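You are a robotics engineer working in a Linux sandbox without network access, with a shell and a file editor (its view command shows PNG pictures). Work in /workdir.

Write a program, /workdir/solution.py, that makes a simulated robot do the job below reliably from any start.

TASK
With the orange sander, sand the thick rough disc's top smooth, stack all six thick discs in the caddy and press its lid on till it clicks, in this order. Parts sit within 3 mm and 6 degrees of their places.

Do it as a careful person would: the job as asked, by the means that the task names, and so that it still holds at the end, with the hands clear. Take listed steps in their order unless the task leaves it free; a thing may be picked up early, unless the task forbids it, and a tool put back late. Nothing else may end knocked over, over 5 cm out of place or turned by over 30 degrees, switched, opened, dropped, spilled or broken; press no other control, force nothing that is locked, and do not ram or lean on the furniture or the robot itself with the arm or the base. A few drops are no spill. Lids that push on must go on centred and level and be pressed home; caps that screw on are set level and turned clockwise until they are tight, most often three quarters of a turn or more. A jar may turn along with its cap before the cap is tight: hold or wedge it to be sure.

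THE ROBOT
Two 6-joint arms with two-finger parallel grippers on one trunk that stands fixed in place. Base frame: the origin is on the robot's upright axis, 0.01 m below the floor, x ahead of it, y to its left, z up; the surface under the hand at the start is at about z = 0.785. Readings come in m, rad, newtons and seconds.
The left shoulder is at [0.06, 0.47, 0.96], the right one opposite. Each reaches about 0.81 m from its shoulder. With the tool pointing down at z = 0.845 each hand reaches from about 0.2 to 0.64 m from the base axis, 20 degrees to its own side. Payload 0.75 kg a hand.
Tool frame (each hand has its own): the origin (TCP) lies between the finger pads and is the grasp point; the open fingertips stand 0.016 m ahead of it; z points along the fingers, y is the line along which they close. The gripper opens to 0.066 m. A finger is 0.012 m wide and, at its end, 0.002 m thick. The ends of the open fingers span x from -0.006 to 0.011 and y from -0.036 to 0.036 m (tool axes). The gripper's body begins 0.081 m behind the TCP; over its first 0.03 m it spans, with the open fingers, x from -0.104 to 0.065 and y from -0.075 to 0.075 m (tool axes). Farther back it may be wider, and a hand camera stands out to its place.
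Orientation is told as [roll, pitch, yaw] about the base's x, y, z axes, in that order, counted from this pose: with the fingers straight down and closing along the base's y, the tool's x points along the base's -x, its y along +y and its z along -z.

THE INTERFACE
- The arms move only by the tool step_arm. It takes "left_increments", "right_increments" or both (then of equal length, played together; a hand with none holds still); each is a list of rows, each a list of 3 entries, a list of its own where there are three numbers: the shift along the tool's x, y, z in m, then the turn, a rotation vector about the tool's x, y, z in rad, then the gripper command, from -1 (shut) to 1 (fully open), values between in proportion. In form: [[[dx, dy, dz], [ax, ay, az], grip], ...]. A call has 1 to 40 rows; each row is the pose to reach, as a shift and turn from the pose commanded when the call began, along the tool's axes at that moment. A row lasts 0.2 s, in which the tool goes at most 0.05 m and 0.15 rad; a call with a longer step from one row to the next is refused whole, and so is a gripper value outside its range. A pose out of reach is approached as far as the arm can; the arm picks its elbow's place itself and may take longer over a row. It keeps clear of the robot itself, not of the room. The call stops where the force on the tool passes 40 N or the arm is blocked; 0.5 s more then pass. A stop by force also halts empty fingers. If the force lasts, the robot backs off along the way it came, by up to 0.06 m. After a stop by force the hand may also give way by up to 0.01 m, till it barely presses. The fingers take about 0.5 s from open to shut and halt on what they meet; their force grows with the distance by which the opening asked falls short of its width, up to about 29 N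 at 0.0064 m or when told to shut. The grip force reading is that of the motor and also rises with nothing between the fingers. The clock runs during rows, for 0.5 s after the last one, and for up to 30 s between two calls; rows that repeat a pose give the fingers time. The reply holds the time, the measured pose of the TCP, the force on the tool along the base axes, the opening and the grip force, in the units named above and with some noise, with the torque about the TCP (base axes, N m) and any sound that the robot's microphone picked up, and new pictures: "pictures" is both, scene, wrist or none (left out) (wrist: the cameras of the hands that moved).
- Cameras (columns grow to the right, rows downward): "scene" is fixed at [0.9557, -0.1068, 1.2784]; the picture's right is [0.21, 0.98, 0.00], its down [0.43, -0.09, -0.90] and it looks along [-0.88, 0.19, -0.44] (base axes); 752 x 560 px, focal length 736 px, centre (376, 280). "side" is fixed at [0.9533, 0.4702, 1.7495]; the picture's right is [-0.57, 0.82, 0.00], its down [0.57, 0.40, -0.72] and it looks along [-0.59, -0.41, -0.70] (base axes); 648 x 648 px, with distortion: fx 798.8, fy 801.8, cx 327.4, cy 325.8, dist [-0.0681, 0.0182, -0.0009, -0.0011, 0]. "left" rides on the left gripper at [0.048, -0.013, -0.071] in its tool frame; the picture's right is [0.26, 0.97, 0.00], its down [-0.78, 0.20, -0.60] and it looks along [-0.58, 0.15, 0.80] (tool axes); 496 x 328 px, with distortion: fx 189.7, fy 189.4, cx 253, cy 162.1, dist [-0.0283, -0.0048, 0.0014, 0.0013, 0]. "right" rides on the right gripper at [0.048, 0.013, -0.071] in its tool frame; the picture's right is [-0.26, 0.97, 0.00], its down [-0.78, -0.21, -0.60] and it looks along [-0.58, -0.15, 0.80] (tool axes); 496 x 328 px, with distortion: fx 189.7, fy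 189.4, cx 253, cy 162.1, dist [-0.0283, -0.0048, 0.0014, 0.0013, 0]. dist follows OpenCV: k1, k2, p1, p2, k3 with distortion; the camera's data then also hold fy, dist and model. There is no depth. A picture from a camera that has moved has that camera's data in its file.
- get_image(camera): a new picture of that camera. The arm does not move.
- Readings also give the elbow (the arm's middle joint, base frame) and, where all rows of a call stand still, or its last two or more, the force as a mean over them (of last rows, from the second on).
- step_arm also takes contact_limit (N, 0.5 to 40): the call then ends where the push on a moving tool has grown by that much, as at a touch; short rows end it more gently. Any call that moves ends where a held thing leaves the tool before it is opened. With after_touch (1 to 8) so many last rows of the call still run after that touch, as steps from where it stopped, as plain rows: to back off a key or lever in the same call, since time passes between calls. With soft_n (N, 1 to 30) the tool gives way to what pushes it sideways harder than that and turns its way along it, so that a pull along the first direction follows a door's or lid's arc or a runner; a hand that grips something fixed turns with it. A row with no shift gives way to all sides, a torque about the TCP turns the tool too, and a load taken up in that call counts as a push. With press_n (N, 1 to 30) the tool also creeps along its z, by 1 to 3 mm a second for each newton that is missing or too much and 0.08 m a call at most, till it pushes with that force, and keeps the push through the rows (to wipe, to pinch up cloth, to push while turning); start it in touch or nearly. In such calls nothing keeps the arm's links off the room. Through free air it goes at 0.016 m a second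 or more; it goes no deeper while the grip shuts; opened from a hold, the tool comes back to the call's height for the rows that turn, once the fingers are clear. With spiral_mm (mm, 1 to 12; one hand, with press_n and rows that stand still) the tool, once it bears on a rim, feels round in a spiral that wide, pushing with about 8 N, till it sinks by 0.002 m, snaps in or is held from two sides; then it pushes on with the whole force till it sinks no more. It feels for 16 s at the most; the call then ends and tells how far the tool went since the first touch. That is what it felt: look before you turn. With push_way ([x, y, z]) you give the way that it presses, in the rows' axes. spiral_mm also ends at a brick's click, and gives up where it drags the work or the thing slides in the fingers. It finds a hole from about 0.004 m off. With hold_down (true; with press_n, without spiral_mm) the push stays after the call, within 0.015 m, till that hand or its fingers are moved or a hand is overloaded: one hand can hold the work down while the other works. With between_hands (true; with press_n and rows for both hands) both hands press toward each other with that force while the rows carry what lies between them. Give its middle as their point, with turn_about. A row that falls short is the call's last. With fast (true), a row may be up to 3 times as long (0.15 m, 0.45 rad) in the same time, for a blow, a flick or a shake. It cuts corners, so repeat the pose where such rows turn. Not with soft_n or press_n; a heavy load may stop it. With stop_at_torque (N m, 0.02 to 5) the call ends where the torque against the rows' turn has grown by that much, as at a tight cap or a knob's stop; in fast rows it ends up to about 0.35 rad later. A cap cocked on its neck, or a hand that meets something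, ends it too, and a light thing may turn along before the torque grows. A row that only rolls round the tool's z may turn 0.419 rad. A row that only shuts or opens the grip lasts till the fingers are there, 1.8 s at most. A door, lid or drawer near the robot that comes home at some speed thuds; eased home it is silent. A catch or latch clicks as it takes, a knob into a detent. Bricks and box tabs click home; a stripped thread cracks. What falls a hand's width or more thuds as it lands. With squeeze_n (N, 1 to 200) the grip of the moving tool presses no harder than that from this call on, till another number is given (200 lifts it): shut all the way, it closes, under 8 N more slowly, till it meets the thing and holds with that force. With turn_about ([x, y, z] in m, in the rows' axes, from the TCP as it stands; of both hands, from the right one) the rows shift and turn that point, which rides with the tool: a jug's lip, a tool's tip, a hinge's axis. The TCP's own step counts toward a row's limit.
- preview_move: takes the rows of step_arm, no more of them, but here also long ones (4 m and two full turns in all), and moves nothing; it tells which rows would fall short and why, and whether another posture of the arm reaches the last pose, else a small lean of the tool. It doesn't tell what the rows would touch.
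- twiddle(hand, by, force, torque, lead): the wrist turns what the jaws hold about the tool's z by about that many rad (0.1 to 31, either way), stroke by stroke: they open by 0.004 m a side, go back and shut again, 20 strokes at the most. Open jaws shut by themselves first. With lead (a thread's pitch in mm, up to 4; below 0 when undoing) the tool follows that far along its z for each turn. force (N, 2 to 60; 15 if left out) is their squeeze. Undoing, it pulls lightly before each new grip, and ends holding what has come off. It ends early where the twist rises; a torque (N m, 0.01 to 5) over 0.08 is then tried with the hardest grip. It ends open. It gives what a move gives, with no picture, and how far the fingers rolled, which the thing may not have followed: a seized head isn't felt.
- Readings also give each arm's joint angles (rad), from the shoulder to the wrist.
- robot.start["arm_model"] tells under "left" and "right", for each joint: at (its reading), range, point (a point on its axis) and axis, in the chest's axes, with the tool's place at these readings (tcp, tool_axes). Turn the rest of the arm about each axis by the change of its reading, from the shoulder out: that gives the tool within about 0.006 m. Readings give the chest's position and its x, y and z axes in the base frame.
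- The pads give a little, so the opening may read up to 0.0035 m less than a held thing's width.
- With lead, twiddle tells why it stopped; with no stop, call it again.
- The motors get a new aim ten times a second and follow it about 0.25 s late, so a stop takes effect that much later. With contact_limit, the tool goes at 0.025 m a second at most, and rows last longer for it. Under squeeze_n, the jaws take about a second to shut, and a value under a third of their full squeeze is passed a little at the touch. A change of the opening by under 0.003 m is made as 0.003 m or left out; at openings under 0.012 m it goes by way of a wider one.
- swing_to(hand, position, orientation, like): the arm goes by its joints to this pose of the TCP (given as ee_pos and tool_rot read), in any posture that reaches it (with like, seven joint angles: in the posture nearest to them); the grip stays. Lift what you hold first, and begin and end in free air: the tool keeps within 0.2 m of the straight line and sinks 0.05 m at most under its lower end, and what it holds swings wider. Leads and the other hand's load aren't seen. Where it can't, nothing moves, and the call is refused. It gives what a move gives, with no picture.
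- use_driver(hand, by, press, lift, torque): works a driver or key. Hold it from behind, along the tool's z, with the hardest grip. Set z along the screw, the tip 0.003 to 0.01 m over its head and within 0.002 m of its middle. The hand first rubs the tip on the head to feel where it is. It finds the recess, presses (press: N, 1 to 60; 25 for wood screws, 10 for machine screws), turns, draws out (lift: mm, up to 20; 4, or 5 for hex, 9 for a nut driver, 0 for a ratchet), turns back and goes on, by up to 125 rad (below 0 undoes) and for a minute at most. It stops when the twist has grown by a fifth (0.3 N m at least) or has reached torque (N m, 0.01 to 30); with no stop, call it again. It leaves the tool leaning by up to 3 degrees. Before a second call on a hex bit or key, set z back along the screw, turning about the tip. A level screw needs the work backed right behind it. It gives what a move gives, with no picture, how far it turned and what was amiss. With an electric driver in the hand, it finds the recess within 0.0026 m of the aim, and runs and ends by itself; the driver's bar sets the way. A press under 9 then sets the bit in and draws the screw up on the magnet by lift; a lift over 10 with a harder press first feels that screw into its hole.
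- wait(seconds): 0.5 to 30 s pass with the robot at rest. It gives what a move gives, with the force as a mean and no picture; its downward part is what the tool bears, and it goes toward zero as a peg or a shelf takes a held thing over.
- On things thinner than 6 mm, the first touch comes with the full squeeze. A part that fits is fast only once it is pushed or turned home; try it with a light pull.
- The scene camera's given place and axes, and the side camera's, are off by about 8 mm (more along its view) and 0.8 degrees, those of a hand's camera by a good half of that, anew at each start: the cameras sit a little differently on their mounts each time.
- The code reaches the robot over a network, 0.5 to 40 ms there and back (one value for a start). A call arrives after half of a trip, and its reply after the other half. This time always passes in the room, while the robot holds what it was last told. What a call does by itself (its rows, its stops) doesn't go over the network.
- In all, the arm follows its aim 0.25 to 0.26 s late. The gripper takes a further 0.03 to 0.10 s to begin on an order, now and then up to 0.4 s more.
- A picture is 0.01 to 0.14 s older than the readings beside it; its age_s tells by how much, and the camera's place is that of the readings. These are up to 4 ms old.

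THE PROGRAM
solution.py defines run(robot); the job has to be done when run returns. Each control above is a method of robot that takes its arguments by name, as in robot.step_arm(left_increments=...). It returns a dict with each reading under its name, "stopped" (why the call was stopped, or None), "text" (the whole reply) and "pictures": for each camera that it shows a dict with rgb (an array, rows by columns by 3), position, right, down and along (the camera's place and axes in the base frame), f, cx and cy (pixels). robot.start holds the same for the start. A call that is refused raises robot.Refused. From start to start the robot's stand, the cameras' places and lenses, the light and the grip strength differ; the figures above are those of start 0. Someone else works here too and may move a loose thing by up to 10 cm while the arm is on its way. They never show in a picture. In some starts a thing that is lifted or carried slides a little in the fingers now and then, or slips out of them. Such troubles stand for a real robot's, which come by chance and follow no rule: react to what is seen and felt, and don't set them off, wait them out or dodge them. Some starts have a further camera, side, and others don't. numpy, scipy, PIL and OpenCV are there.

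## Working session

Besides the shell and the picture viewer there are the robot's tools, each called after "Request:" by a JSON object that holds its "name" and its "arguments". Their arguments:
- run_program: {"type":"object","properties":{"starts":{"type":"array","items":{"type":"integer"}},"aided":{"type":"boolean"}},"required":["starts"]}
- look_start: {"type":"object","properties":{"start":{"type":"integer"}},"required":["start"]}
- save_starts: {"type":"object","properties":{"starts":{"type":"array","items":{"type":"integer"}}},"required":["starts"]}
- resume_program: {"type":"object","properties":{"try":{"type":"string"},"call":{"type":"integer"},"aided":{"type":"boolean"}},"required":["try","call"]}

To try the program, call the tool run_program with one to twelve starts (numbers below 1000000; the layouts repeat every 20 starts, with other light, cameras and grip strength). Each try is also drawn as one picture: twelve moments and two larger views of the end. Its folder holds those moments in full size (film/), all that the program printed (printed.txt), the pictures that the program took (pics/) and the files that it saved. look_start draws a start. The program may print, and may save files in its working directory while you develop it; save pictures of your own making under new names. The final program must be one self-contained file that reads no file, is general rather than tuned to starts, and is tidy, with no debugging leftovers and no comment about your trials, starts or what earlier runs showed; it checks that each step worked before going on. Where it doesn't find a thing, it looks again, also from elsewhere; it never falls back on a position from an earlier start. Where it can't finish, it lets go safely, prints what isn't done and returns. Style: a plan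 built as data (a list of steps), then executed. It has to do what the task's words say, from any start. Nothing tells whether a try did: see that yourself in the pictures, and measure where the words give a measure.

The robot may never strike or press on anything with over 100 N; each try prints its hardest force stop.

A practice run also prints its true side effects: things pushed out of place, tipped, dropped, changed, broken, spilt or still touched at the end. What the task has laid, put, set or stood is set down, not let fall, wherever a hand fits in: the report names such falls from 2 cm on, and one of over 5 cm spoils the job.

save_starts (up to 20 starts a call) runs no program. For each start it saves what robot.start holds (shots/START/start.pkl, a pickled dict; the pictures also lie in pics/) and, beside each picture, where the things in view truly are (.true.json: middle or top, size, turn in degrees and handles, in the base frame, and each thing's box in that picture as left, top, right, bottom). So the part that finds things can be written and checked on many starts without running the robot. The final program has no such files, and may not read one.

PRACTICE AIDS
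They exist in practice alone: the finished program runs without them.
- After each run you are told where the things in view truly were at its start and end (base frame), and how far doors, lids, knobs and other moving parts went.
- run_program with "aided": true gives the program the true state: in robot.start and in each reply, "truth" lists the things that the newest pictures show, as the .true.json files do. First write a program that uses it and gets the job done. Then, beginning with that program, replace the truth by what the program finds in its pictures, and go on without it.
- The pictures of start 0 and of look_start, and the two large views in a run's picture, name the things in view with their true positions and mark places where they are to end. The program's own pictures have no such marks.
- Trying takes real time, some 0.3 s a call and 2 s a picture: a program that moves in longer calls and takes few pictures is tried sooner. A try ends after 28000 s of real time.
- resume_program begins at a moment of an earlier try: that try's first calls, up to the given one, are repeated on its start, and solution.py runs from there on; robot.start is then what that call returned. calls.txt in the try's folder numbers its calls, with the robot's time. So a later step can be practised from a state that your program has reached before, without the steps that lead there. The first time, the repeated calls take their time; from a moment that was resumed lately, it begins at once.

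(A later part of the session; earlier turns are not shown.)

View /workdir/v/scenes0.png

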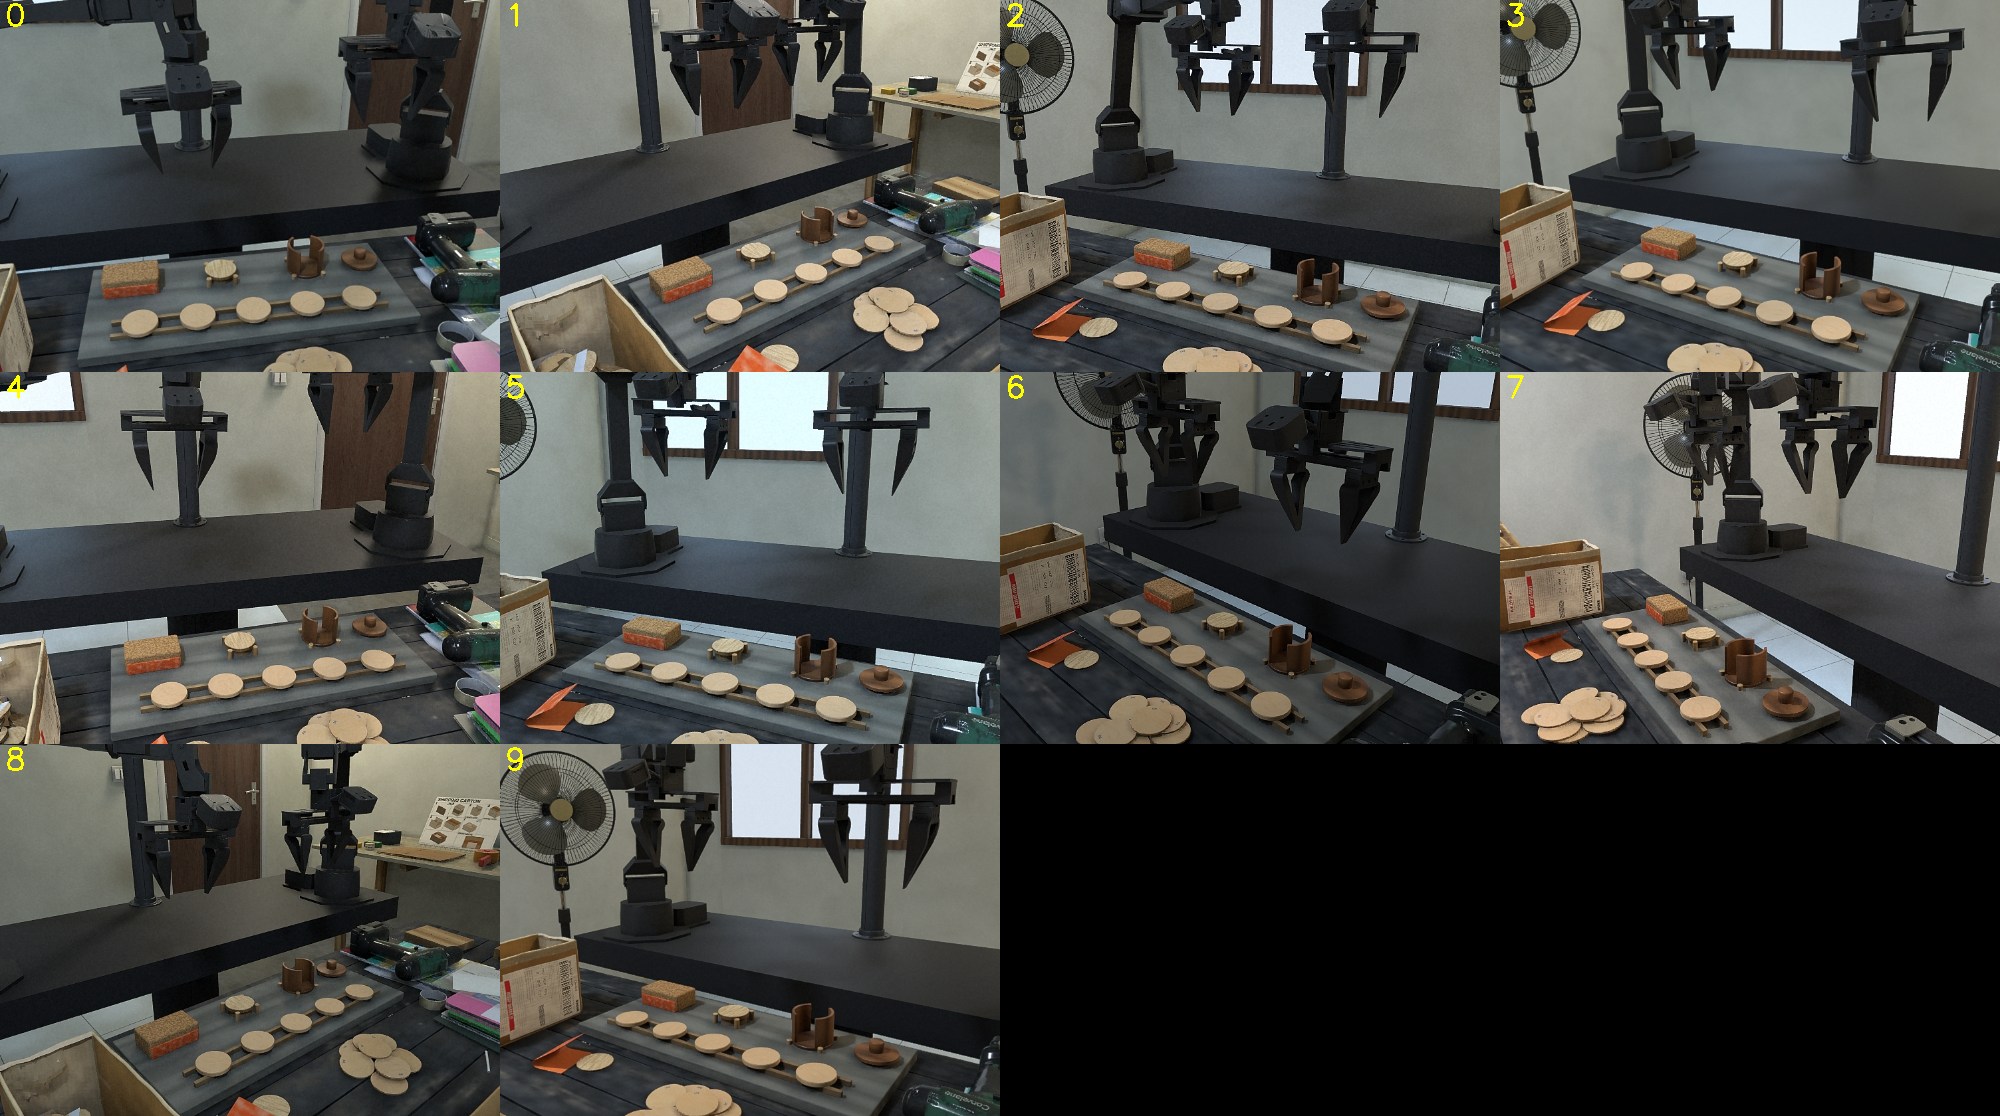

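```bash
cd /workdir; cat > /tmp/l.py <<'E'
import json,pickle,glob,numpy as np
for i in range(20):
    s=pickle.load(open(f'shots/{i}/start.pkl','rb'))
    th={}
    for f in glob.glob(f'shots/{i}/pics/*.true.json'):
        for t in json.load(open(f))['things']:
            th[(t['name'],tuple(t.get('centre',[])))]=t
    g=lambda n:[np.array(t['centre']) for (m,c),t in th.items() if m==n]
    d=sorted(g('thick sanded disc'),key=lambda p:p[1])
    ey=(d[-1]-d[0]); ey/=np.linalg.norm(ey); ex=np.array([ey[1],-ey[0],0]); o=d[2]
    rel=lambda p:np.round([(p-o)@ex*1000,(p-o)@ey*1000,(p-o)[2]*1000],0).astype(int).tolist()
    print(i,len(s['pictures']),o,round(np.degrees(np.arctan2(ex[1],ex[0])),1),[rel(g(n)[0]) for n in ['orange sander','thick rough disc','disc caddy','caddy lid']],s['pictures']['left']['f'],s['pictures']['right']['f'])
E
python3 /tmp/l.py; python3 -c "
import pickle,cv2,numpy as np,json
rows=[]
for i in [0,5,7,2]:
    s=pickle.load(open(f'shots/{i}/start.pkl','rb'))
    im=s['pictures']['scene']['rgb'][:,:,::-1]
    T=json.load(open(f'shots/{i}/pics/000_scene.true.json'))['things']
    r=[]
    for n in ['orange sander','thick rough disc','disc caddy','caddy lid']:
        b=[t for t in T if t['name']==n][0]['box']
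        c=((b[0]+b[2])/2,(b[1]+b[3])/2)
        r.append(cv2.resize(cv2.getRectSubPix(im,(100,100),c),(400,400),interpolation=cv2.INTER_CUBIC))
    rows.append(np.hstack(r))
o=np.vstack(rows); o=(255*(o/255.)**0.7).astype('uint8')
cv2.imwrite('v/z.png',o)
"
```

```text
0 4 [0.413 0.021 0.814] -1.8 [[-101, -175, 4], [-100, -35, 4], [-100, 105, 13], [-100, 200, 2]] 189.7 189.7
1 4 [ 0.445 -0.041  0.794] -1.4 [[-101, -175, 5], [-100, -35, 4], [-101, 106, 13], [-100, 201, 3]] 189.7 189.7
2 4 [0.471 0.022 0.801] -3.4 [[-100, -175, 5], [-100, -35, 4], [-99, 105, 13], [-100, 199, 3]] 189.7 189.7
3 4 [ 0.473 -0.051  0.807] -5.4 [[-100, -175, 4], [-100, -35, 4], [-99, 105, 13], [-99, 201, 2]] 189.7 189.7
4 4 [0.452 0.058 0.805] 2.1 [[-101, -175, 4], [-100, -35, 4], [-100, 105, 13], [-101, 200, 2]] 189.7 189.7
5 4 [ 0.423 -0.088  0.799] -3.2 [[-100, -175, 5], [-100, -35, 4], [-100, 106, 13], [-100, 201, 3]] 189.7 189.7
6 4 [ 0.403 -0.013  0.799] -0.7 [[-100, -175, 4], [-100, -35, 4], [-100, 105, 13], [-101, 200, 2]] 189.7 189.7
7 4 [ 0.486 -0.065  0.809] -1.3 [[-100, -174, 4], [-100, -34, 4], [-100, 106, 13], [-100, 201, 2]] 189.7 189.7
8 4 [ 0.467 -0.044  0.804] 3.2 [[-100, -176, 4], [-100, -35, 4], [-100, 105, 13], [-100, 200, 2]] 189.7 189.7
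9 4 [0.396 0.001 0.801] 0.9 [[-100, -174, 5], [-100, -34, 4], [-99, 106, 13], [-100, 201, 3]] 189.7 189.7
10 4 [ 0.526 -0.047  0.802] 4.3 [[-99, -175, 5], [-100, -35, 4], [-100, 105, 13], [-100, 200, 3]] 189.7 189.7
11 4 [0.474 0.025 0.799] 3.6 [[-99, -175, 4], [-99, -35, 4], [-100, 105, 13], [-100, 201, 2]] 189.7 189.7
12 4 [0.446 0.004 0.8  ] -5.2 [[-101, -175, 4], [-100, -35, 4], [-100, 105, 13], [-100, 200, 2]] 189.7 189.7
13 4 [ 0.462 -0.008  0.802] 3.9 [[-100, -175, 4], [-101, -35, 4], [-100, 105, 13], [-100, 200, 2]] 189.7 189.7
14 4 [ 0.46  -0.008  0.796] -3.9 [[-99, -175, 4], [-100, -35, 4], [-99, 105, 13], [-100, 201, 2]] 189.7 189.7
15 4 [0.449 0.025 0.802] 3.6 [[-99, -175, 4], [-100, -35, 4], [-101, 104, 13], [-101, 200, 2]] 189.7 189.7
16 4 [0.449 0.02  0.797] -4.3 [[-99, -175, 5], [-100, -35, 4], [-99, 106, 13], [-99, 200, 3]] 189.7 189.7
17 4 [ 0.458 -0.005  0.813] 4.7 [[-100, -175, 5], [-100, -35, 4], [-100, 104, 13], [-100, 200, 3]] 189.7 189.7
18 4 [ 0.473 -0.015  0.812] -4.1 [[-100, -175, 4], [-100, -35, 4], [-100, 105, 13], [-100, 200, 2]] 189.7 189.7
19 4 [0.447 0.049 0.796] 4.7 [[-101, -174, 5], [-100, -35, 4], [-100, 105, 13], [-100, 201, 3]] 189.7 189.7
```

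View /workdir/v/z.png

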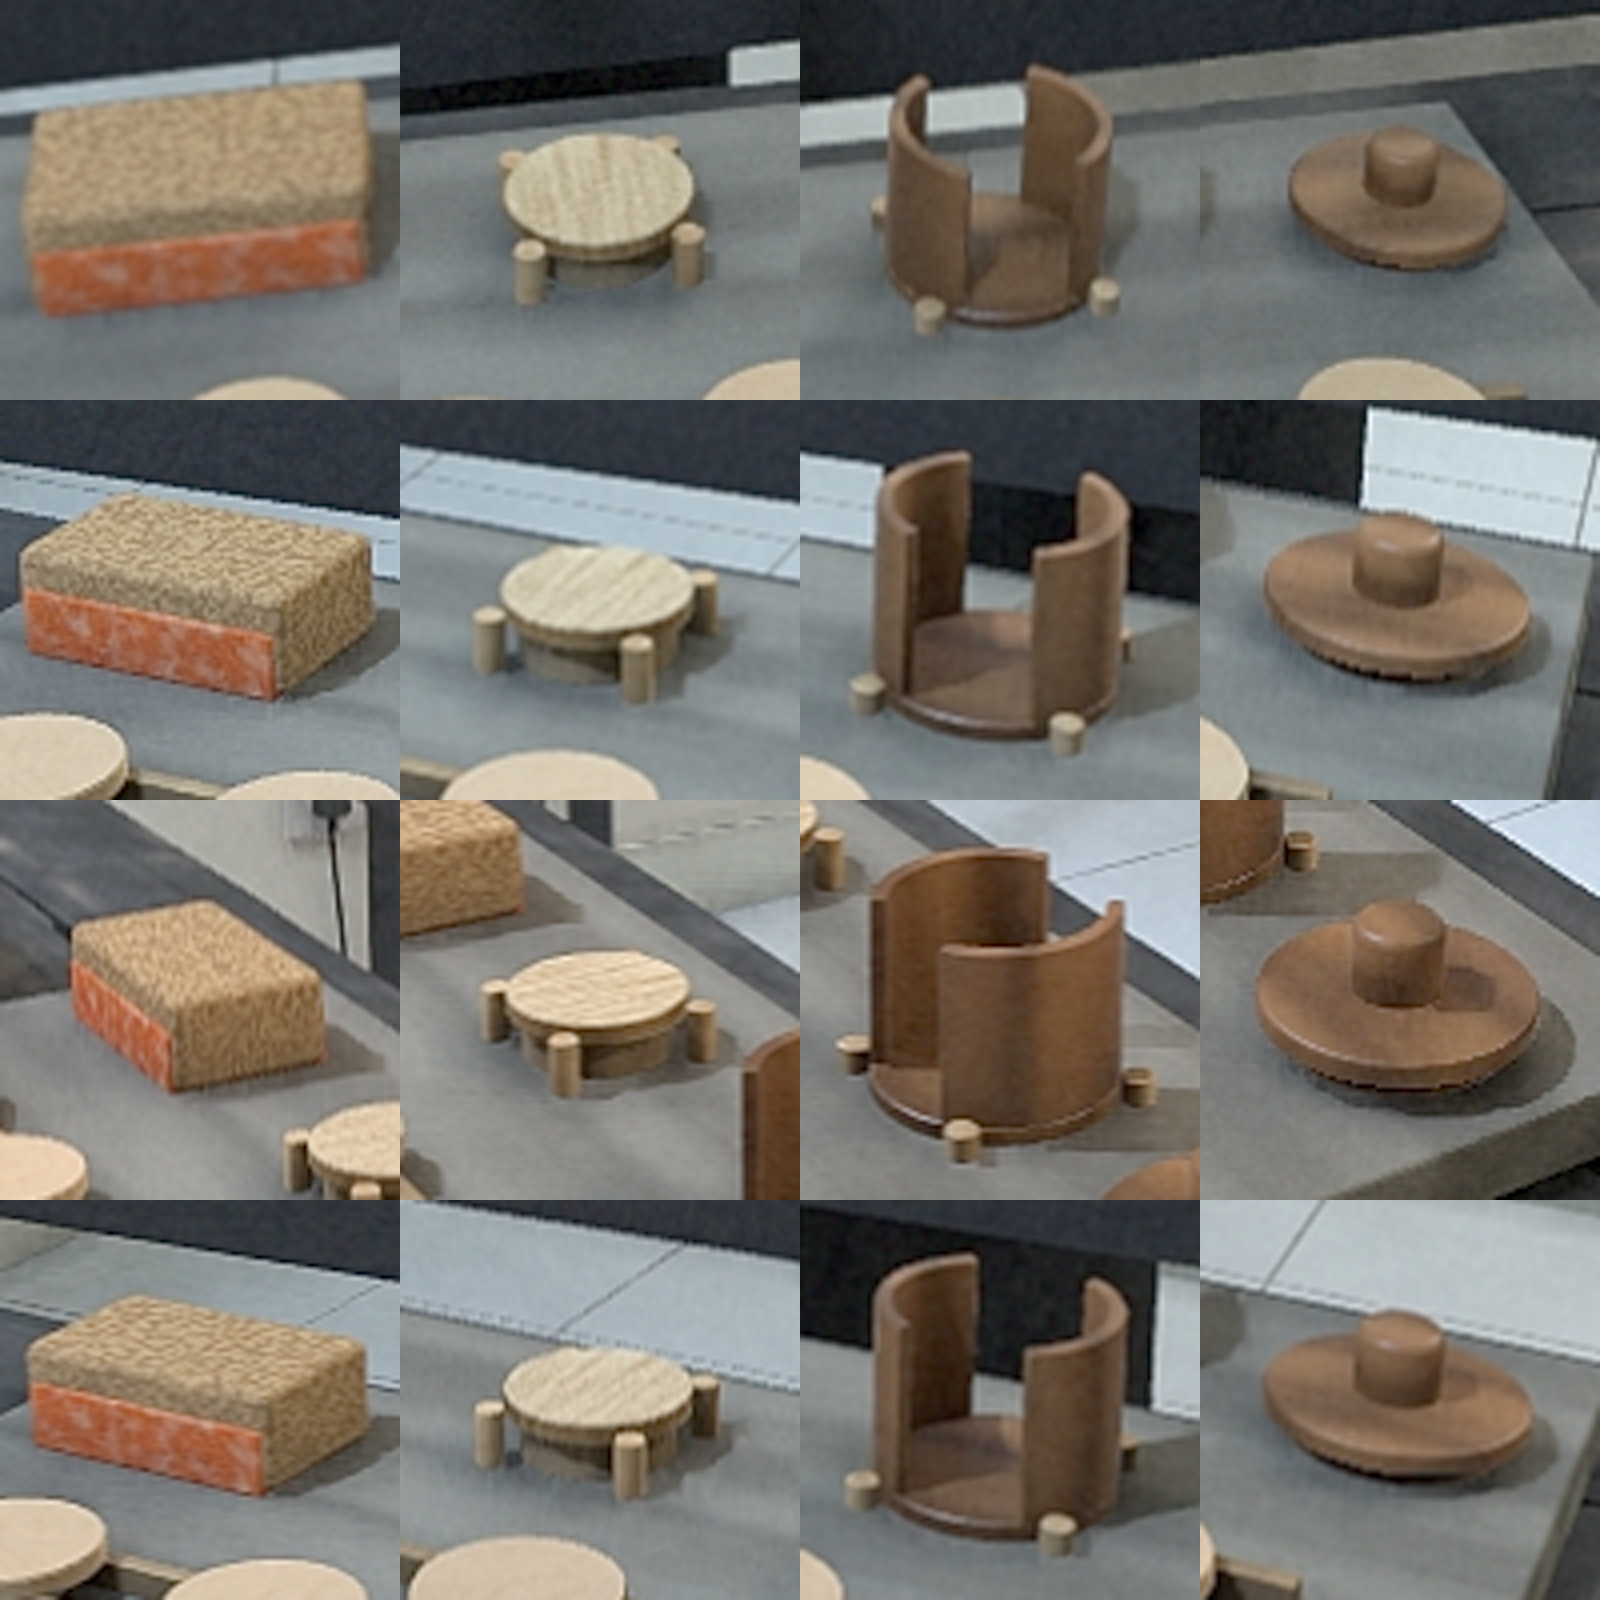

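```bash
mkdir -p /workdir/dev; cd /workdir; cat > dev/h.py <<'E'
import numpy as np, pickle
from scipy.spatial.transform import Rotation as Rot
R0=np.diag([-1.,1,-1])
def rpy(r): return Rot.from_euler('xyz',r).as_matrix()@R0
def ori(yaw,tilt=0): return Rot.from_euler('z',yaw).as_matrix()@Rot.from_euler('y',-tilt).as_matrix()@R0
LOG=[]
class Arm:
    def __init__(s,robot,h):
        s.r=robot; s.h=h; s.g=1.0; s.o=robot.start; s.cp=s.p.copy(); s.cR=s.R.copy()
    @property
    def p(s): return np.array(s.o[s.h+'_ee_pos'])
    @property
    def R(s): return rpy(s.o[s.h+'_tool_rot'])
    def rows(s,poses,tag='',**k):
        rows=[[(s.cR.T@(p-s.cp)).tolist(),Rot.from_matrix(s.cR.T@R).as_rotvec().tolist(),float(s.g)] for p,R in poses]
        s.o=s.r.step_arm(**{s.h+'_increments':rows},**k)
        s.cp,s.cR=poses[-1][0].copy(),poses[-1][1].copy()
        LOG.append(dict(tag=tag,h=s.h,cp=s.cp,cR=s.cR,o=s.o,k=k))
        o=s.o;h=s.h
        print(len(LOG)-1,tag,'t%.1f'%o['time'],np.round(s.p*1000,1),'e',np.round((s.p-s.cp)*1000,1),np.round(np.degrees(Rot.from_matrix(s.R@s.cR.T).as_rotvec()),1),'F',o[h+'_wrist_force'],o[h+'_opening'],o[h+'_gripper_force'],o['stopped'] or '')
        return s.o
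    def go(s,p,R=None,v=0.03,hold=0,**k):
        R=s.cR if R is None else R; p=np.array(p,float)
        w=Rot.from_matrix(s.cR.T@R).as_rotvec()
        n=int(max(1,np.ceil(np.linalg.norm(p-s.cp)/v),np.ceil(np.linalg.norm(w)/0.14)))
        ps=[(s.cp+(p-s.cp)*i/n,s.cR@Rot.from_rotvec(w*i/n).as_matrix()) for i in range(1,n+1)]
        return s.rows(ps+[ps[-1]]*hold,**k)
    def by(s,d,**k): return s.go(s.cp+np.array(d),**k)
def things(o,n): return [t for t in o['truth'] if t['name']==n] if isinstance(o['truth'],list) else [t for t in o['truth']['things'] if t['name']==n]
def run(robot):
    try: exp(robot)
    finally: pickle.dump(dict(start=robot.start,log=LOG),open('log.pkl','wb'))
E
cat > dev/e1.py <<'E'
def exp(robot):
    L=Arm(robot,'left'); Rr=Arm(robot,'right')
    D=sorted([np.array(t['centre']) for t in things(robot.start,'thick sanded disc')],key=lambda p:-p[1])
    print(robot.preview_move(left_increments=[[[0,0,0],[0,0,0],1]]))
    print(robot.preview_move(left_increments=[[[-0.4,0,0.2],[0,0,0],1]]))
    Rr.go([0.31,-0.25,0.98],ori(np.pi/2),tag='rpark',pictures='both')
    Y=ori(np.radians(-92))
    L.go([0.36,0.2,0.98],Y,tag='high',pictures='both')
    print(L.o['text'])
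    L.go(D[1]+[0,0,0.07],Y,tag='hover',pictures='both')
    L.by([0,0,0],hold=4,tag='hold')
    for ax in range(3):
        for sg in [1]*5+[-1]*10+[1]*5:
            d=np.zeros(3); d[ax]=0.002*sg
            L.by(d,tag='ax%d%+d'%(ax,sg))
    L.by([0,0,0],tag='end',pictures='both')
    for g in [0.5,0,-0.5,-1,1]:
        L.g=g; L.by([0,0,0],hold=2,tag='grip%.1f'%g,pictures='both')
E
cat dev/h.py dev/e1.py > solution.py
```

```text
(no output)
```

Request:
{"name": "run_program", "arguments": {"starts": [0], "aided": true}}

```text
start 0: the program ran to its end; ended at 62 s after 72 calls; force stops 0; side effects: none; picture: runs/002_start0/film.png
truly, at the start (base frame, m): orange sander middle [0.307, -0.151, 0.818], turned -92.0 degrees; thick rough disc middle [0.312, -0.011, 0.818], turned -92.0 degrees; thick sanded disc middle [0.418, 0.181, 0.814], turned -92.0 degrees; thick sanded disc middle [0.415, 0.101, 0.814], turned -55.0 degrees; thick sanded disc middle [0.413, 0.021, 0.814], turned -18.0 degrees; thick sanded disc middle [0.41, -0.059, 0.814], turned 19.0 degrees; thick sanded disc middle [0.408, -0.139, 0.814], turned 56.0 degrees; caddy lid middle [0.319, 0.224, 0.816], turned -92.0 degrees; sanding board middle [0.355, 0.023, 0.802], turned -92.0 degrees; disc caddy middle [0.316, 0.129, 0.827], turned -92.0 degrees; wooden blank middle [0.501, -0.12, 0.786], turned -72.0 degrees; cordless drill middle [0.372, 0.372, 0.824], turned -92.0 degrees; drill direction switch middle [0.414, 0.378, 0.825], slid to 0.003 (shut -0.003, open 0.003); sanded wooden disc middle [0.505, 0.055, 0.79], turned -92.0 degrees; sanded wooden disc middle [0.524, 0.032, 0.791], turned -92.0 degrees; folded sandpaper middle [0.518, -0.169, 0.795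], its own corners [[0.482, -0.149, 0.785], [0.484, -0.157, 0.816], [0.547, -0.145, 0.816], [0.545, -0.137, 0.785]], 53% lying open
truly, at the end (base frame, m): orange sander middle [0.307, -0.151, 0.818], turned -92.0 degrees; thick rough disc middle [0.312, -0.011, 0.818], turned -92.0 degrees; thick sanded disc middle [0.418, 0.181, 0.814], turned -92.0 degrees; thick sanded disc middle [0.415, 0.101, 0.814], turned -55.0 degrees; thick sanded disc middle [0.413, 0.021, 0.814], turned -18.0 degrees; thick sanded disc middle [0.41, -0.059, 0.814], turned 19.0 degrees; thick sanded disc middle [0.408, -0.139, 0.814], turned 56.0 degrees; caddy lid middle [0.319, 0.224, 0.816], turned -92.0 degrees; disc caddy middle [0.316, 0.129, 0.827], turned -92.0 degrees; sanded wooden disc middle [0.507, 0.086, 0.793], turned -92.0 degrees; sanded wooden disc middle [0.499, 0.072, 0.786], turned -92.0 degrees; sanding board middle [0.355, 0.023, 0.802], turned -92.0 degrees; sanded wooden disc middle [0.515, 0.104, 0.789], turned -92.0 degrees; sanded wooden disc middle [0.505, 0.055, 0.79], turned -92.0 degrees; sanded wooden disc middle [0.522, 0.077, 0.797], turned -91.0 degrees; sanded wooden disc middle [0.524, 0.032, 0.791], turned -92.0 degrees
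truly, parts that move: drill direction switch slides from -3 (shut) to 3 (open) mm: 3 at the start, 3 to 3 on the way, 3 at the end
 0.0 
46 ax2+1 t41.2 [412.6 102.1 875. ] e [ -2.4   1.1 -15. ] [ 1.4  1.  -0.1] F [1.1, -0.9, -1.6] 0.066 0.1 
47 ax2+1 t42.0 [412.  102.8 875.1] e [ -3.    1.8 -16.9] [ 1.5  1.3 -0.2] F [0.4, 0.1, -1.4] 0.066 0.1 
48 ax2+1 t42.7 [411.7 103.7 875.5] e [ -3.3   2.7 -18.5] [ 1.8  1.4 -0.2] F [-0.2, 0.7, -2.4] 0.066 0.0 
49 ax2-1 t43.5 [411.9 103.5 875.8] e [ -3.1   2.5 -16.2] [ 1.7  1.3 -0.2] F [-0.6, 0.7, -0.9] 0.066 0.1 
50 ax2-1 t44.2 [411.9 103.5 875.8] e [ -3.1   2.5 -14.2] [ 1.7  1.3 -0.2] F [-0.4, 0.0, -1.5] 0.066 0.1 
51 ax2-1 t45.0 [413.1 102.3 875.6] e [ -1.9   1.3 -12.4] [ 1.4  1.  -0.2] F [0.5, -0.9, 0.6] 0.066 0.0 
52 ax2-1 t45.7 [414.1 102.  875.4] e [ -0.9   1.  -10.6] [ 1.1  0.9 -0.2] F [1.8, -1.3, -0.7] 0.066 0.0 
53 ax2-1 t46.5 [414.9 101.2 875.6] e [-0.1  0.2 -8.4] [ 0.9  0.7 -0.2] F [2.4, -1.8, -0.2] 0.066 0.0 
54 ax2-1 t47.2 [415.6 100.6 875.7] e [ 0.6 -0.4 -6.3] [ 0.7  0.5 -0.2] F [2.1, -2.4, 0.1] 0.066 0.1 
55 ax2-1 t48.0 [415.7 100.8 874.4] e [ 0.7 -0.2 -5.6] [ 0.6  0.4 -0.2] F [2.8, -3.5, 0.9] 0.066 0.1 
56 ax2-1 t48.7 [415.9 100.4 873.8] e [ 0.9 -0.6 -4.2] [ 0.5  0.3 -0.2] F [3.6, -2.0, 0.4] 0.066 0.2 
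57 ax2-1 t49.4 [416.2 100.  873.8] e [ 1.2 -1.  -2.2] [ 0.4  0.2 -0.2] F [1.7, -0.3, 1.1] 0.066 0.0 
58 ax2-1 t50.2 [416.7  99.6 873.9] e [ 1.7 -1.4 -0.1] [ 0.3  0.1 -0.2] F [1.9, -1.6, 1.2] 0.066 0.0 
59 ax2+1 t50.9 [416.7  99.6 873.4] e [ 1.7 -1.4 -2.6] [ 0.3 -0.  -0.2] F [0.3, -1.7, -0.2] 0.066 0.1 
60 ax2+1 t51.7 [416.4  99.9 873.4] e [ 1.4 -1.1 -4.6] [ 0.4  0.  -0.2] F [1.3, -1.4, -0.8] 0.066 0.1 
61 ax2+1 t52.4 [415.6 100.8 873.2] e [ 0.6 -0.2 -6.8] [ 0.6  0.4 -0.2] F [0.1, -1.5, -0.4] 0.066 0.0 
62 ax2+1 t53.2 [414.8 101.6 873.5] e [-0.2  0.6 -8.5] [ 0.8  0.6 -0.2] F [-1.8, 1.1, -0.7] 0.066 0.1 
63 ax2+1 t53.9 [414.1 102.1 873.4] e [ -0.9   1.1 -10.6] [ 1.1  0.8 -0.2] F [-1.1, -0.1, -2.4] 0.066 0.1 
64 end t54.7 [414.  102.2 873.4] e [ -1.    1.2 -10.6] [ 1.1  0.8 -0.2] F [-1.0, 0.5, -1.1] 0.066 0.1 
65 grip0.5 t56.0 [414.  102.2 873.4] e [ -1.    1.2 -10.6] [ 1.1  0.8 -0.2] F [2.7, -1.8, -0.1] 0.0499 0.1 
66 grip0.0 t57.4 [414.  102.2 873.4] e [ -1.    1.2 -10.6] [ 1.1  0.8 -0.2] F [2.5, -2.0, -0.8] 0.033 0.0 
67 grip-0.5 t58.8 [414.  102.2 873.4] e [ -1.    1.2 -10.6] [ 1.1  0.8 -0.2] F [2.0, -2.3, 0.3] 0.0169 0.0 
68 grip-1.0 t60.1 [414.  102.2 873.4] e [ -1.    1.2 -10.6] [ 1.1  0.8 -0.2] F [2.5, -2.0, 0.7] 0.0 23.0 
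69 grip1.0 t61.7 [414.  102.2 873.4] e [ -1.    1.2 -10.6] [ 1.1  0.8 -0.2] F [1.1, -2.4, -0.2] 0.0658 0.0
```

```bash
cd /workdir; ls runs/002_start0 runs/002_start0/pics | head -40 | tr '\n' ' '; head -68 runs/002_start0/printed.txt | cut -c1-700
```

```text
runs/002_start0: calls.txt film film.png log.pkl pics printed.txt solution.py  runs/002_start0/pics: 000_left.json 000_left.png 000_right.json 000_right.png 000_scene.json 000_scene.png 000_side.json 000_side.png 003_right.json 003_right.png 003_scene.json 003_scene.png 004_left.json 004_left.png 004_scene.json 004_scene.png 005_left.json 005_left.png 005_scene.json 005_scene.png 075_left.json 075_left.png 075_scene.json 075_scene.png 076_left.json 076_left.png 076_scene.json 076_scene.png 077_left.json 077_left.png {'stopped': None, 'text': 'every row is in reach', 'every row is in reach': '', 'truth': [{'name': 'orange sander', 'centre': [0.307, -0.151, 0.818], 'size': [0.085, 0.052, 0.031], 'yaw': -92.0, 'tilt': 0, 'foot_top_z': [0.803, 0.834]}, {'name': 'thick rough disc', 'centre': [0.312, -0.011, 0.818], 'size': [0.05, 0.05, 0.006], 'yaw': -92.0, 'tilt': 180, 'foot_top_z': [0.815, 0.821]}, {'name': 'thick sanded disc', 'centre': [0.418, 0.181, 0.814], 'size': [0.05, 0.05, 0.006], 'yaw': -92.0, 'tilt': 0, 'foot_top_z': [0.811, 0.817]}, {'name': 'thick sanded disc', 'centre': [0.415, 0.101, 0.814], 'size': [0.05, 0.05, 0.006], 'yaw': -55.0, 'tilt': 0, 'foot_top_z': [0.811, 0.817]}, {'name': 'thick s
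{'stopped': None, 'text': 'left hand would fall short: row 1 (row 1: the arm is stretched; short by 0.2 m and 0.0 rad; no clear posture reaches the last pose from here)', 'left hand would fall short': 'row 1 (row 1: the arm is stretched; short by 0.2 m and 0.0 rad; no clear posture reaches the last pose from here)', 'truth': [{'name': 'orange sander', 'centre': [0.307, -0.151, 0.818], 'size': [0.085, 0.052, 0.031], 'yaw': -92.0, 'tilt': 0, 'foot_top_z': [0.803, 0.834]}, {'name': 'thick rough disc', 'centre': [0.312, -0.011, 0.818], 'size': [0.05, 0.05, 0.006], 'yaw': -92.0, 'tilt': 180, 'foot_top_z': [0.815, 0.821]}, {'name': 'thick sanded disc', 'centre': [0.418, 0.181, 0.814], 'size': [0.0
0 rpark t3.1 [ 309.9 -248.5  978. ] e [-0.1  1.5 -2. ] [-0.1  0.6 -0.2] F [2.3, 3.3, 0.2] 0.066 0.0 
1 high t6.0 [361.4 200.8 987. ] e [1.4 0.8 7. ] [-0.4 -0.7  0.6] F [1.1, -1.1, 1.4] 0.066 0.0 
time: 6.0
left_ee_pos: [0.3614, 0.2008, 0.987]
left_tool_rot: [0.012, -0.007, -1.595]
left_wrist_force: [1.1, -1.1, 1.4]
left_moment: [0.05, 0.06, 0.01]
left_opening: 0.066
left_gripper_force: 0.0
left_joint angles: [0.731, 0.162, 0.0, 1.609, -0.003, 1.358, -0.864]
left_elbow: [0.1399, 0.3979, 1.2461]
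right_ee_pos: [0.3099, -0.2492, 0.9774]
right_tool_rot: [0.01, 0.0, 1.567]
right_wrist_force: [2.6, 2.3, 1.1]
right_moment: [-0.09, 0.09, -0.02]
right_opening: 0.066
right_gripper_force: 0.0
right_joint angles: [0.721, -0.04, 0.0, 1.899, 0.005, 1.292, -0.85]
right_elbow: [0.0962, -0.4389, 1.262]
left joints allow a turn about the tool's z of: [2.094, -3.84]
chest position: [0.0002, -0.0001, 0.9598]
chest axes: [[1.0, 0.0, 0.0], [0.0, 1.0, 0.0], [0.0, 0.0, 1.0]]
2 hover t7.6 [417.  104.4 888.3] e [2.  3.4 4.3] [ 0.1 -0.1 -0.2] F [-2.0, 4.0, -0.8] 0.066 0.0 
3 hold t9.2 [417.8 103.4 887.5] e [2.8 2.4 3.5] [ 0.1 -0.1 -0.2] F [-3.3, 3.1, -0.6] 0.066 0.1 
4 ax0+1 t9.9 [418.1 103.  887.1] e [1.1 2.  3.1] [ 0.1 -0.1 -0.2] F [-3.3, 4.3, -0.3] 0.066 0.1 
5 ax0+1 t10.7 [418.4 102.7 886.6] e [-0.6  1.7  2.6] [ 0.1 -0.1 -0.2] F [-2.9, 2.4, -0.6] 0.066 0.0 
6 ax0+1 t11.4 [419.7 101.5 886.1] e [-1.3  0.5  2.1] [ 0.1 -0.1 -0.2] F [-4.0, 4.1, -0.2] 0.066 0.0 
7 ax0+1 t12.1 [421.8 101.3 886.7] e [-1.2  0.3  2.7] [ 0.1 -0.1 -0.2] F [-4.1, 3.7, -1.2] 0.066 0.0 
8 ax0+1 t12.9 [423.6 101.2 886.3] e [-1.4  0.2  2.3] [ 0.1 -0.1 -0.2] F [-3.4, 3.2, -0.2] 0.066 0.0 
9 ax0-1 t13.6 [423.7 101.2 886.3] e [0.7 0.2 2.3] [ 0.1 -0.1 -0.2] F [-0.8, 1.2, 0.5] 0.066 0.0 
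10 ax0-1 t14.4 [423.2 101.6 885.3] e [2.2 0.6 1.3] [ 0.1 -0.1 -0.2] F [2.5, -1.9, 1.2] 0.066 0.1 
11 ax0-1 t15.1 [421.8 101.6 883.6] e [ 2.8  0.6 -0.4] [ 0.3 -0.  -0.2] F [2.8, -1.9, 1.6] 0.066 0.0 
12 ax0-1 t15.9 [418.9 102.  880.4] e [ 1.9  1.  -3.6] [ 0.5  0.3 -0.2] F [2.6, -2.8, 1.0] 0.066 0.1 
13 ax0-1 t16.6 [416.6 102.7 877. ] e [ 1.6  1.7 -7. ] [ 0.8  0.5 -0.2] F [3.1, -3.6, -0.4] 0.066 0.1 
14 ax0-1 t17.4 [415.1 102.5 875.2] e [ 2.1  1.5 -8.8] [ 0.9  0.7 -0.2] F [2.9, -2.7, -0.7] 0.066 0.0 
15 ax0-1 t18.1 [413.1 102.6 873.6] e [  2.1   1.6 -10.4] [ 1.   0.8 -0.2] F [3.4, -4.3, -0.3] 0.066 0.0 
16 ax0-1 t18.9 [411.2 102.9 871.4] e [  2.2   1.9 -12.6] [ 1.2  0.9 -0.1] F [3.8, -3.7, -1.0] 0.066 0.1 
17 ax0-1 t19.6 [408.3 103.  869.7] e [  1.3   2.  -14.3] [ 1.3  1.  -0.1] F [3.5, -5.0, -0.9] 0.066 0.0 
18 ax0-1 t20.3 [405.7 102.6 869.9] e [  0.7   1.6 -14.1] [ 1.3  1.  -0.1] F [3.7, -4.4, -0.9] 0.066 0.0 
19 ax0+1 t21.1 [405.7 102.7 869.8] e [ -1.3   1.7 -14.2] [ 1.3  1.  -0.1] F [0.3, -0.3, -1.0] 0.066 0.0 
20 ax0+1 t21.8 [406.1 102.8 870.2] e [ -2.9   1.8 -13.8] [ 1.3  1.  -0.1] F [-0.9, 0.9, -1.2] 0.066 0.1 
21 ax0+1 t22.6 [408.2 102.5 872.5] e [ -2.8   1.5 -11.5] [ 1.2  0.9 -0.1] F [-1.3, 1.0, -2.6] 0.066 0.0 
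22 ax0+1 t23.3 [410.3 102.9 874.2] e [-2.7  1.9 -9.8] [ 1.1  0.8 -0.1] F [-1.6, 2.2, -1.3] 0.066 0.1 
23 ax0+1 t24.1 [412.4 102.2 876.9] e [-2.6  1.2 -7.1] [ 0.8  0.5 -0.2] F [-2.7, 2.3, -0.8] 0.066 0.1 
24 ax1+1 t24.8 [413.6 103.  877.3] e [-1.4 -0.  -6.7] [ 0.8  0.5 -0.2] F [-0.1, -0.5, -1.0] 0.066 0.1 
25 ax1+1 t25.6 [414.4 103.7 877.2] e [-0.6 -1.3 -6.8] [ 0.8  0.5 -0.2] F [2.3, -3.1, 0.7] 0.066 0.0 
26 ax1+1 t26.3 [414.3 106.1 874.3] e [-0.7 -0.9 -9.7] [ 0.9  0.7 -0.2] F [3.4, -2.5, -0.3] 0.066 0.1 
27 ax1+1 t27.1 [413.5 108.9 871. ] e [ -1.5  -0.1 -13. ] [ 1.2  0.9 -0.2] F [2.4, -4.2, 0.2] 0.066 0.1 
28 ax1+1 t27.8 [413.7 111.5 869.8] e [ -1.3   0.5 -14.2] [ 1.4  1.  -0.2] F [4.2, -4.1, -0.5] 0.066 0.1 
29 ax1-1 t28.6 [413.6 111.6 869.8] e [ -1.4   2.6 -14.2] [ 1.4  1.  -0.2] F [1.2, -0.3, -1.3] 0.066 0.1 
30 ax1-1 t29.3 [413.6 111.2 870.2] e [ -1.4   4.2 -13.8] [ 1.4  1.  -0.2] F [-0.6, 1.0, -1.9] 0.066 0.0 
31 ax1-1 t30.0 [413.6 109.  872.1] e [ -1.4   4.  -11.9] [ 1.1  0.9 -0.2] F [-1.8, 1.9, -0.8] 0.066 0.0 
32 ax1-1 t30.8 [413.9 106.9 874.7] e [-1.1  3.9 -9.3] [ 0.9  0.7 -0.2] F [-2.1, 1.4, -1.0] 0.066 0.1 
33 ax1-1 t31.5 [415.1 103.8 878.7] e [ 0.1  2.8 -5.3] [ 0.6  0.4 -0.2] F [-2.3, 2.9, -1.4] 0.066 0.1 
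34 ax1-1 t32.3 [415.8 102.3 881. ] e [ 0.8  3.3 -3. ] [ 0.4  0.2 -0.2] F [-3.8, 3.2, -0.7] 0.066 0.0 
35 ax1-1 t33.0 [415.7 100.1 883.9] e [ 0.7  3.1 -0.1] [ 0.3  0.1 -0.2] F [-3.1, 3.8, -0.6] 0.066 0.1 
36 ax1-1 t33.8 [415.7  98.1 885.6] e [0.7 3.1 1.6] [ 0.2 -0.1 -0.1] F [-4.5, 3.6, -0.8] 0.066 0.1 
37 ax1-1 t34.5 [416.   95.1 886.3] e [1.  2.1 2.3] [ 0.1 -0.1 -0.1] F [-3.7, 3.9, 0.5] 0.066 0.2 
38 ax1-1 t35.3 [416.2  93.  885.8] e [1.2 2.  1.8] [ 0.1 -0.1 -0.1] F [-2.6, 4.4, -0.6] 0.066 0.0 
39 ax1+1 t36.0 [416.3  92.9 885.8] e [ 1.3 -0.1  1.8] [ 0.1 -0.2 -0.1] F [1.4, -1.1, 0.2] 0.066 0.0 
40 ax1+1 t36.8 [416.3  92.9 885.5] e [ 1.3 -2.1  1.5] [ 0.1 -0.2 -0.1] F [0.8, -1.8, 0.7] 0.066 0.1 
41 ax1+1 t37.5 [414.7  95.9 880.8] e [-0.3 -1.1 -3.2] [ 0.5  0.3 -0.1] F [1.6, -2.5, 0.7] 0.066 0.0 
42 ax1+1 t38.2 [414.   97.8 878.5] e [-1.  -1.2 -5.5] [ 0.7  0.5 -0.1] F [2.5, -3.3, 0.7] 0.066 0.0 
43 ax1+1 t39.0 [414.5  99.9 876.9] e [-0.5 -1.1 -7.1] [ 0.8  0.5 -0.1] F [2.6, -3.4, 0.8] 0.066 0.1 
44 ax2+1 t39.7 [413.4 101.2 874.9] e [ -1.6   0.2 -11.1] [ 1.   0.8 -0.1] F [2.7, -3.2, -0.3] 0.066 0.2 
45 ax2+1 t40.5 [413.2 101.4 874.8] e [ -1.8   0.4 -13.2] [ 1.1  0.9 -0.1] F [1.0, -1.6, -0.8] 0.066 0.0 
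```

```bash
cd /workdir; cat > dev/show.py <<'E'
import sys,pickle,cv2,numpy as np,glob
# usage: show.py run scale cols idx:cam[:x0,y0,x1,y1] ...
run=glob.glob('runs/%s*'%sys.argv[1])[0]; W=int(sys.argv[2]); cols=int(sys.argv[3])
L=pickle.load(open(run+'/log.pkl','rb'))['log']
ims=[]
for a in sys.argv[4:]:
    f=a.split(':'); im=L[int(f[0])]['o']['pictures'][f[1]]['rgb'][:,:,::-1]
    if len(f)>2:
        x0,y0,x1,y1=map(int,f[2].split(',')); im=im[y0:y1,x0:x1]
    im=cv2.resize(im,(W,int(W*im.shape[0]/im.shape[1])),interpolation=cv2.INTER_CUBIC)
    im=(255*(im/255.)**0.7).astype('uint8')
    cv2.putText(im,a+' '+L[int(f[0])]['tag'],(5,18),0,0.55,(0,255,255),1); ims.append(im)
H=max(i.shape[0] for i in ims); ims=[np.pad(i,((0,H-i.shape[0]),(0,0),(0,0))) for i in ims]
while len(ims)%cols: ims.append(ims[0]*0)
cv2.imwrite('v/z.png',np.vstack([np.hstack(ims[j:j+cols]) for j in range(0,len(ims),cols)]))
E
python3 dev/show.py 002 900 2 1:left 2:left 65:left 68:left 2:scene:330,230,680,500 0:right
```

```text
(no output)
```

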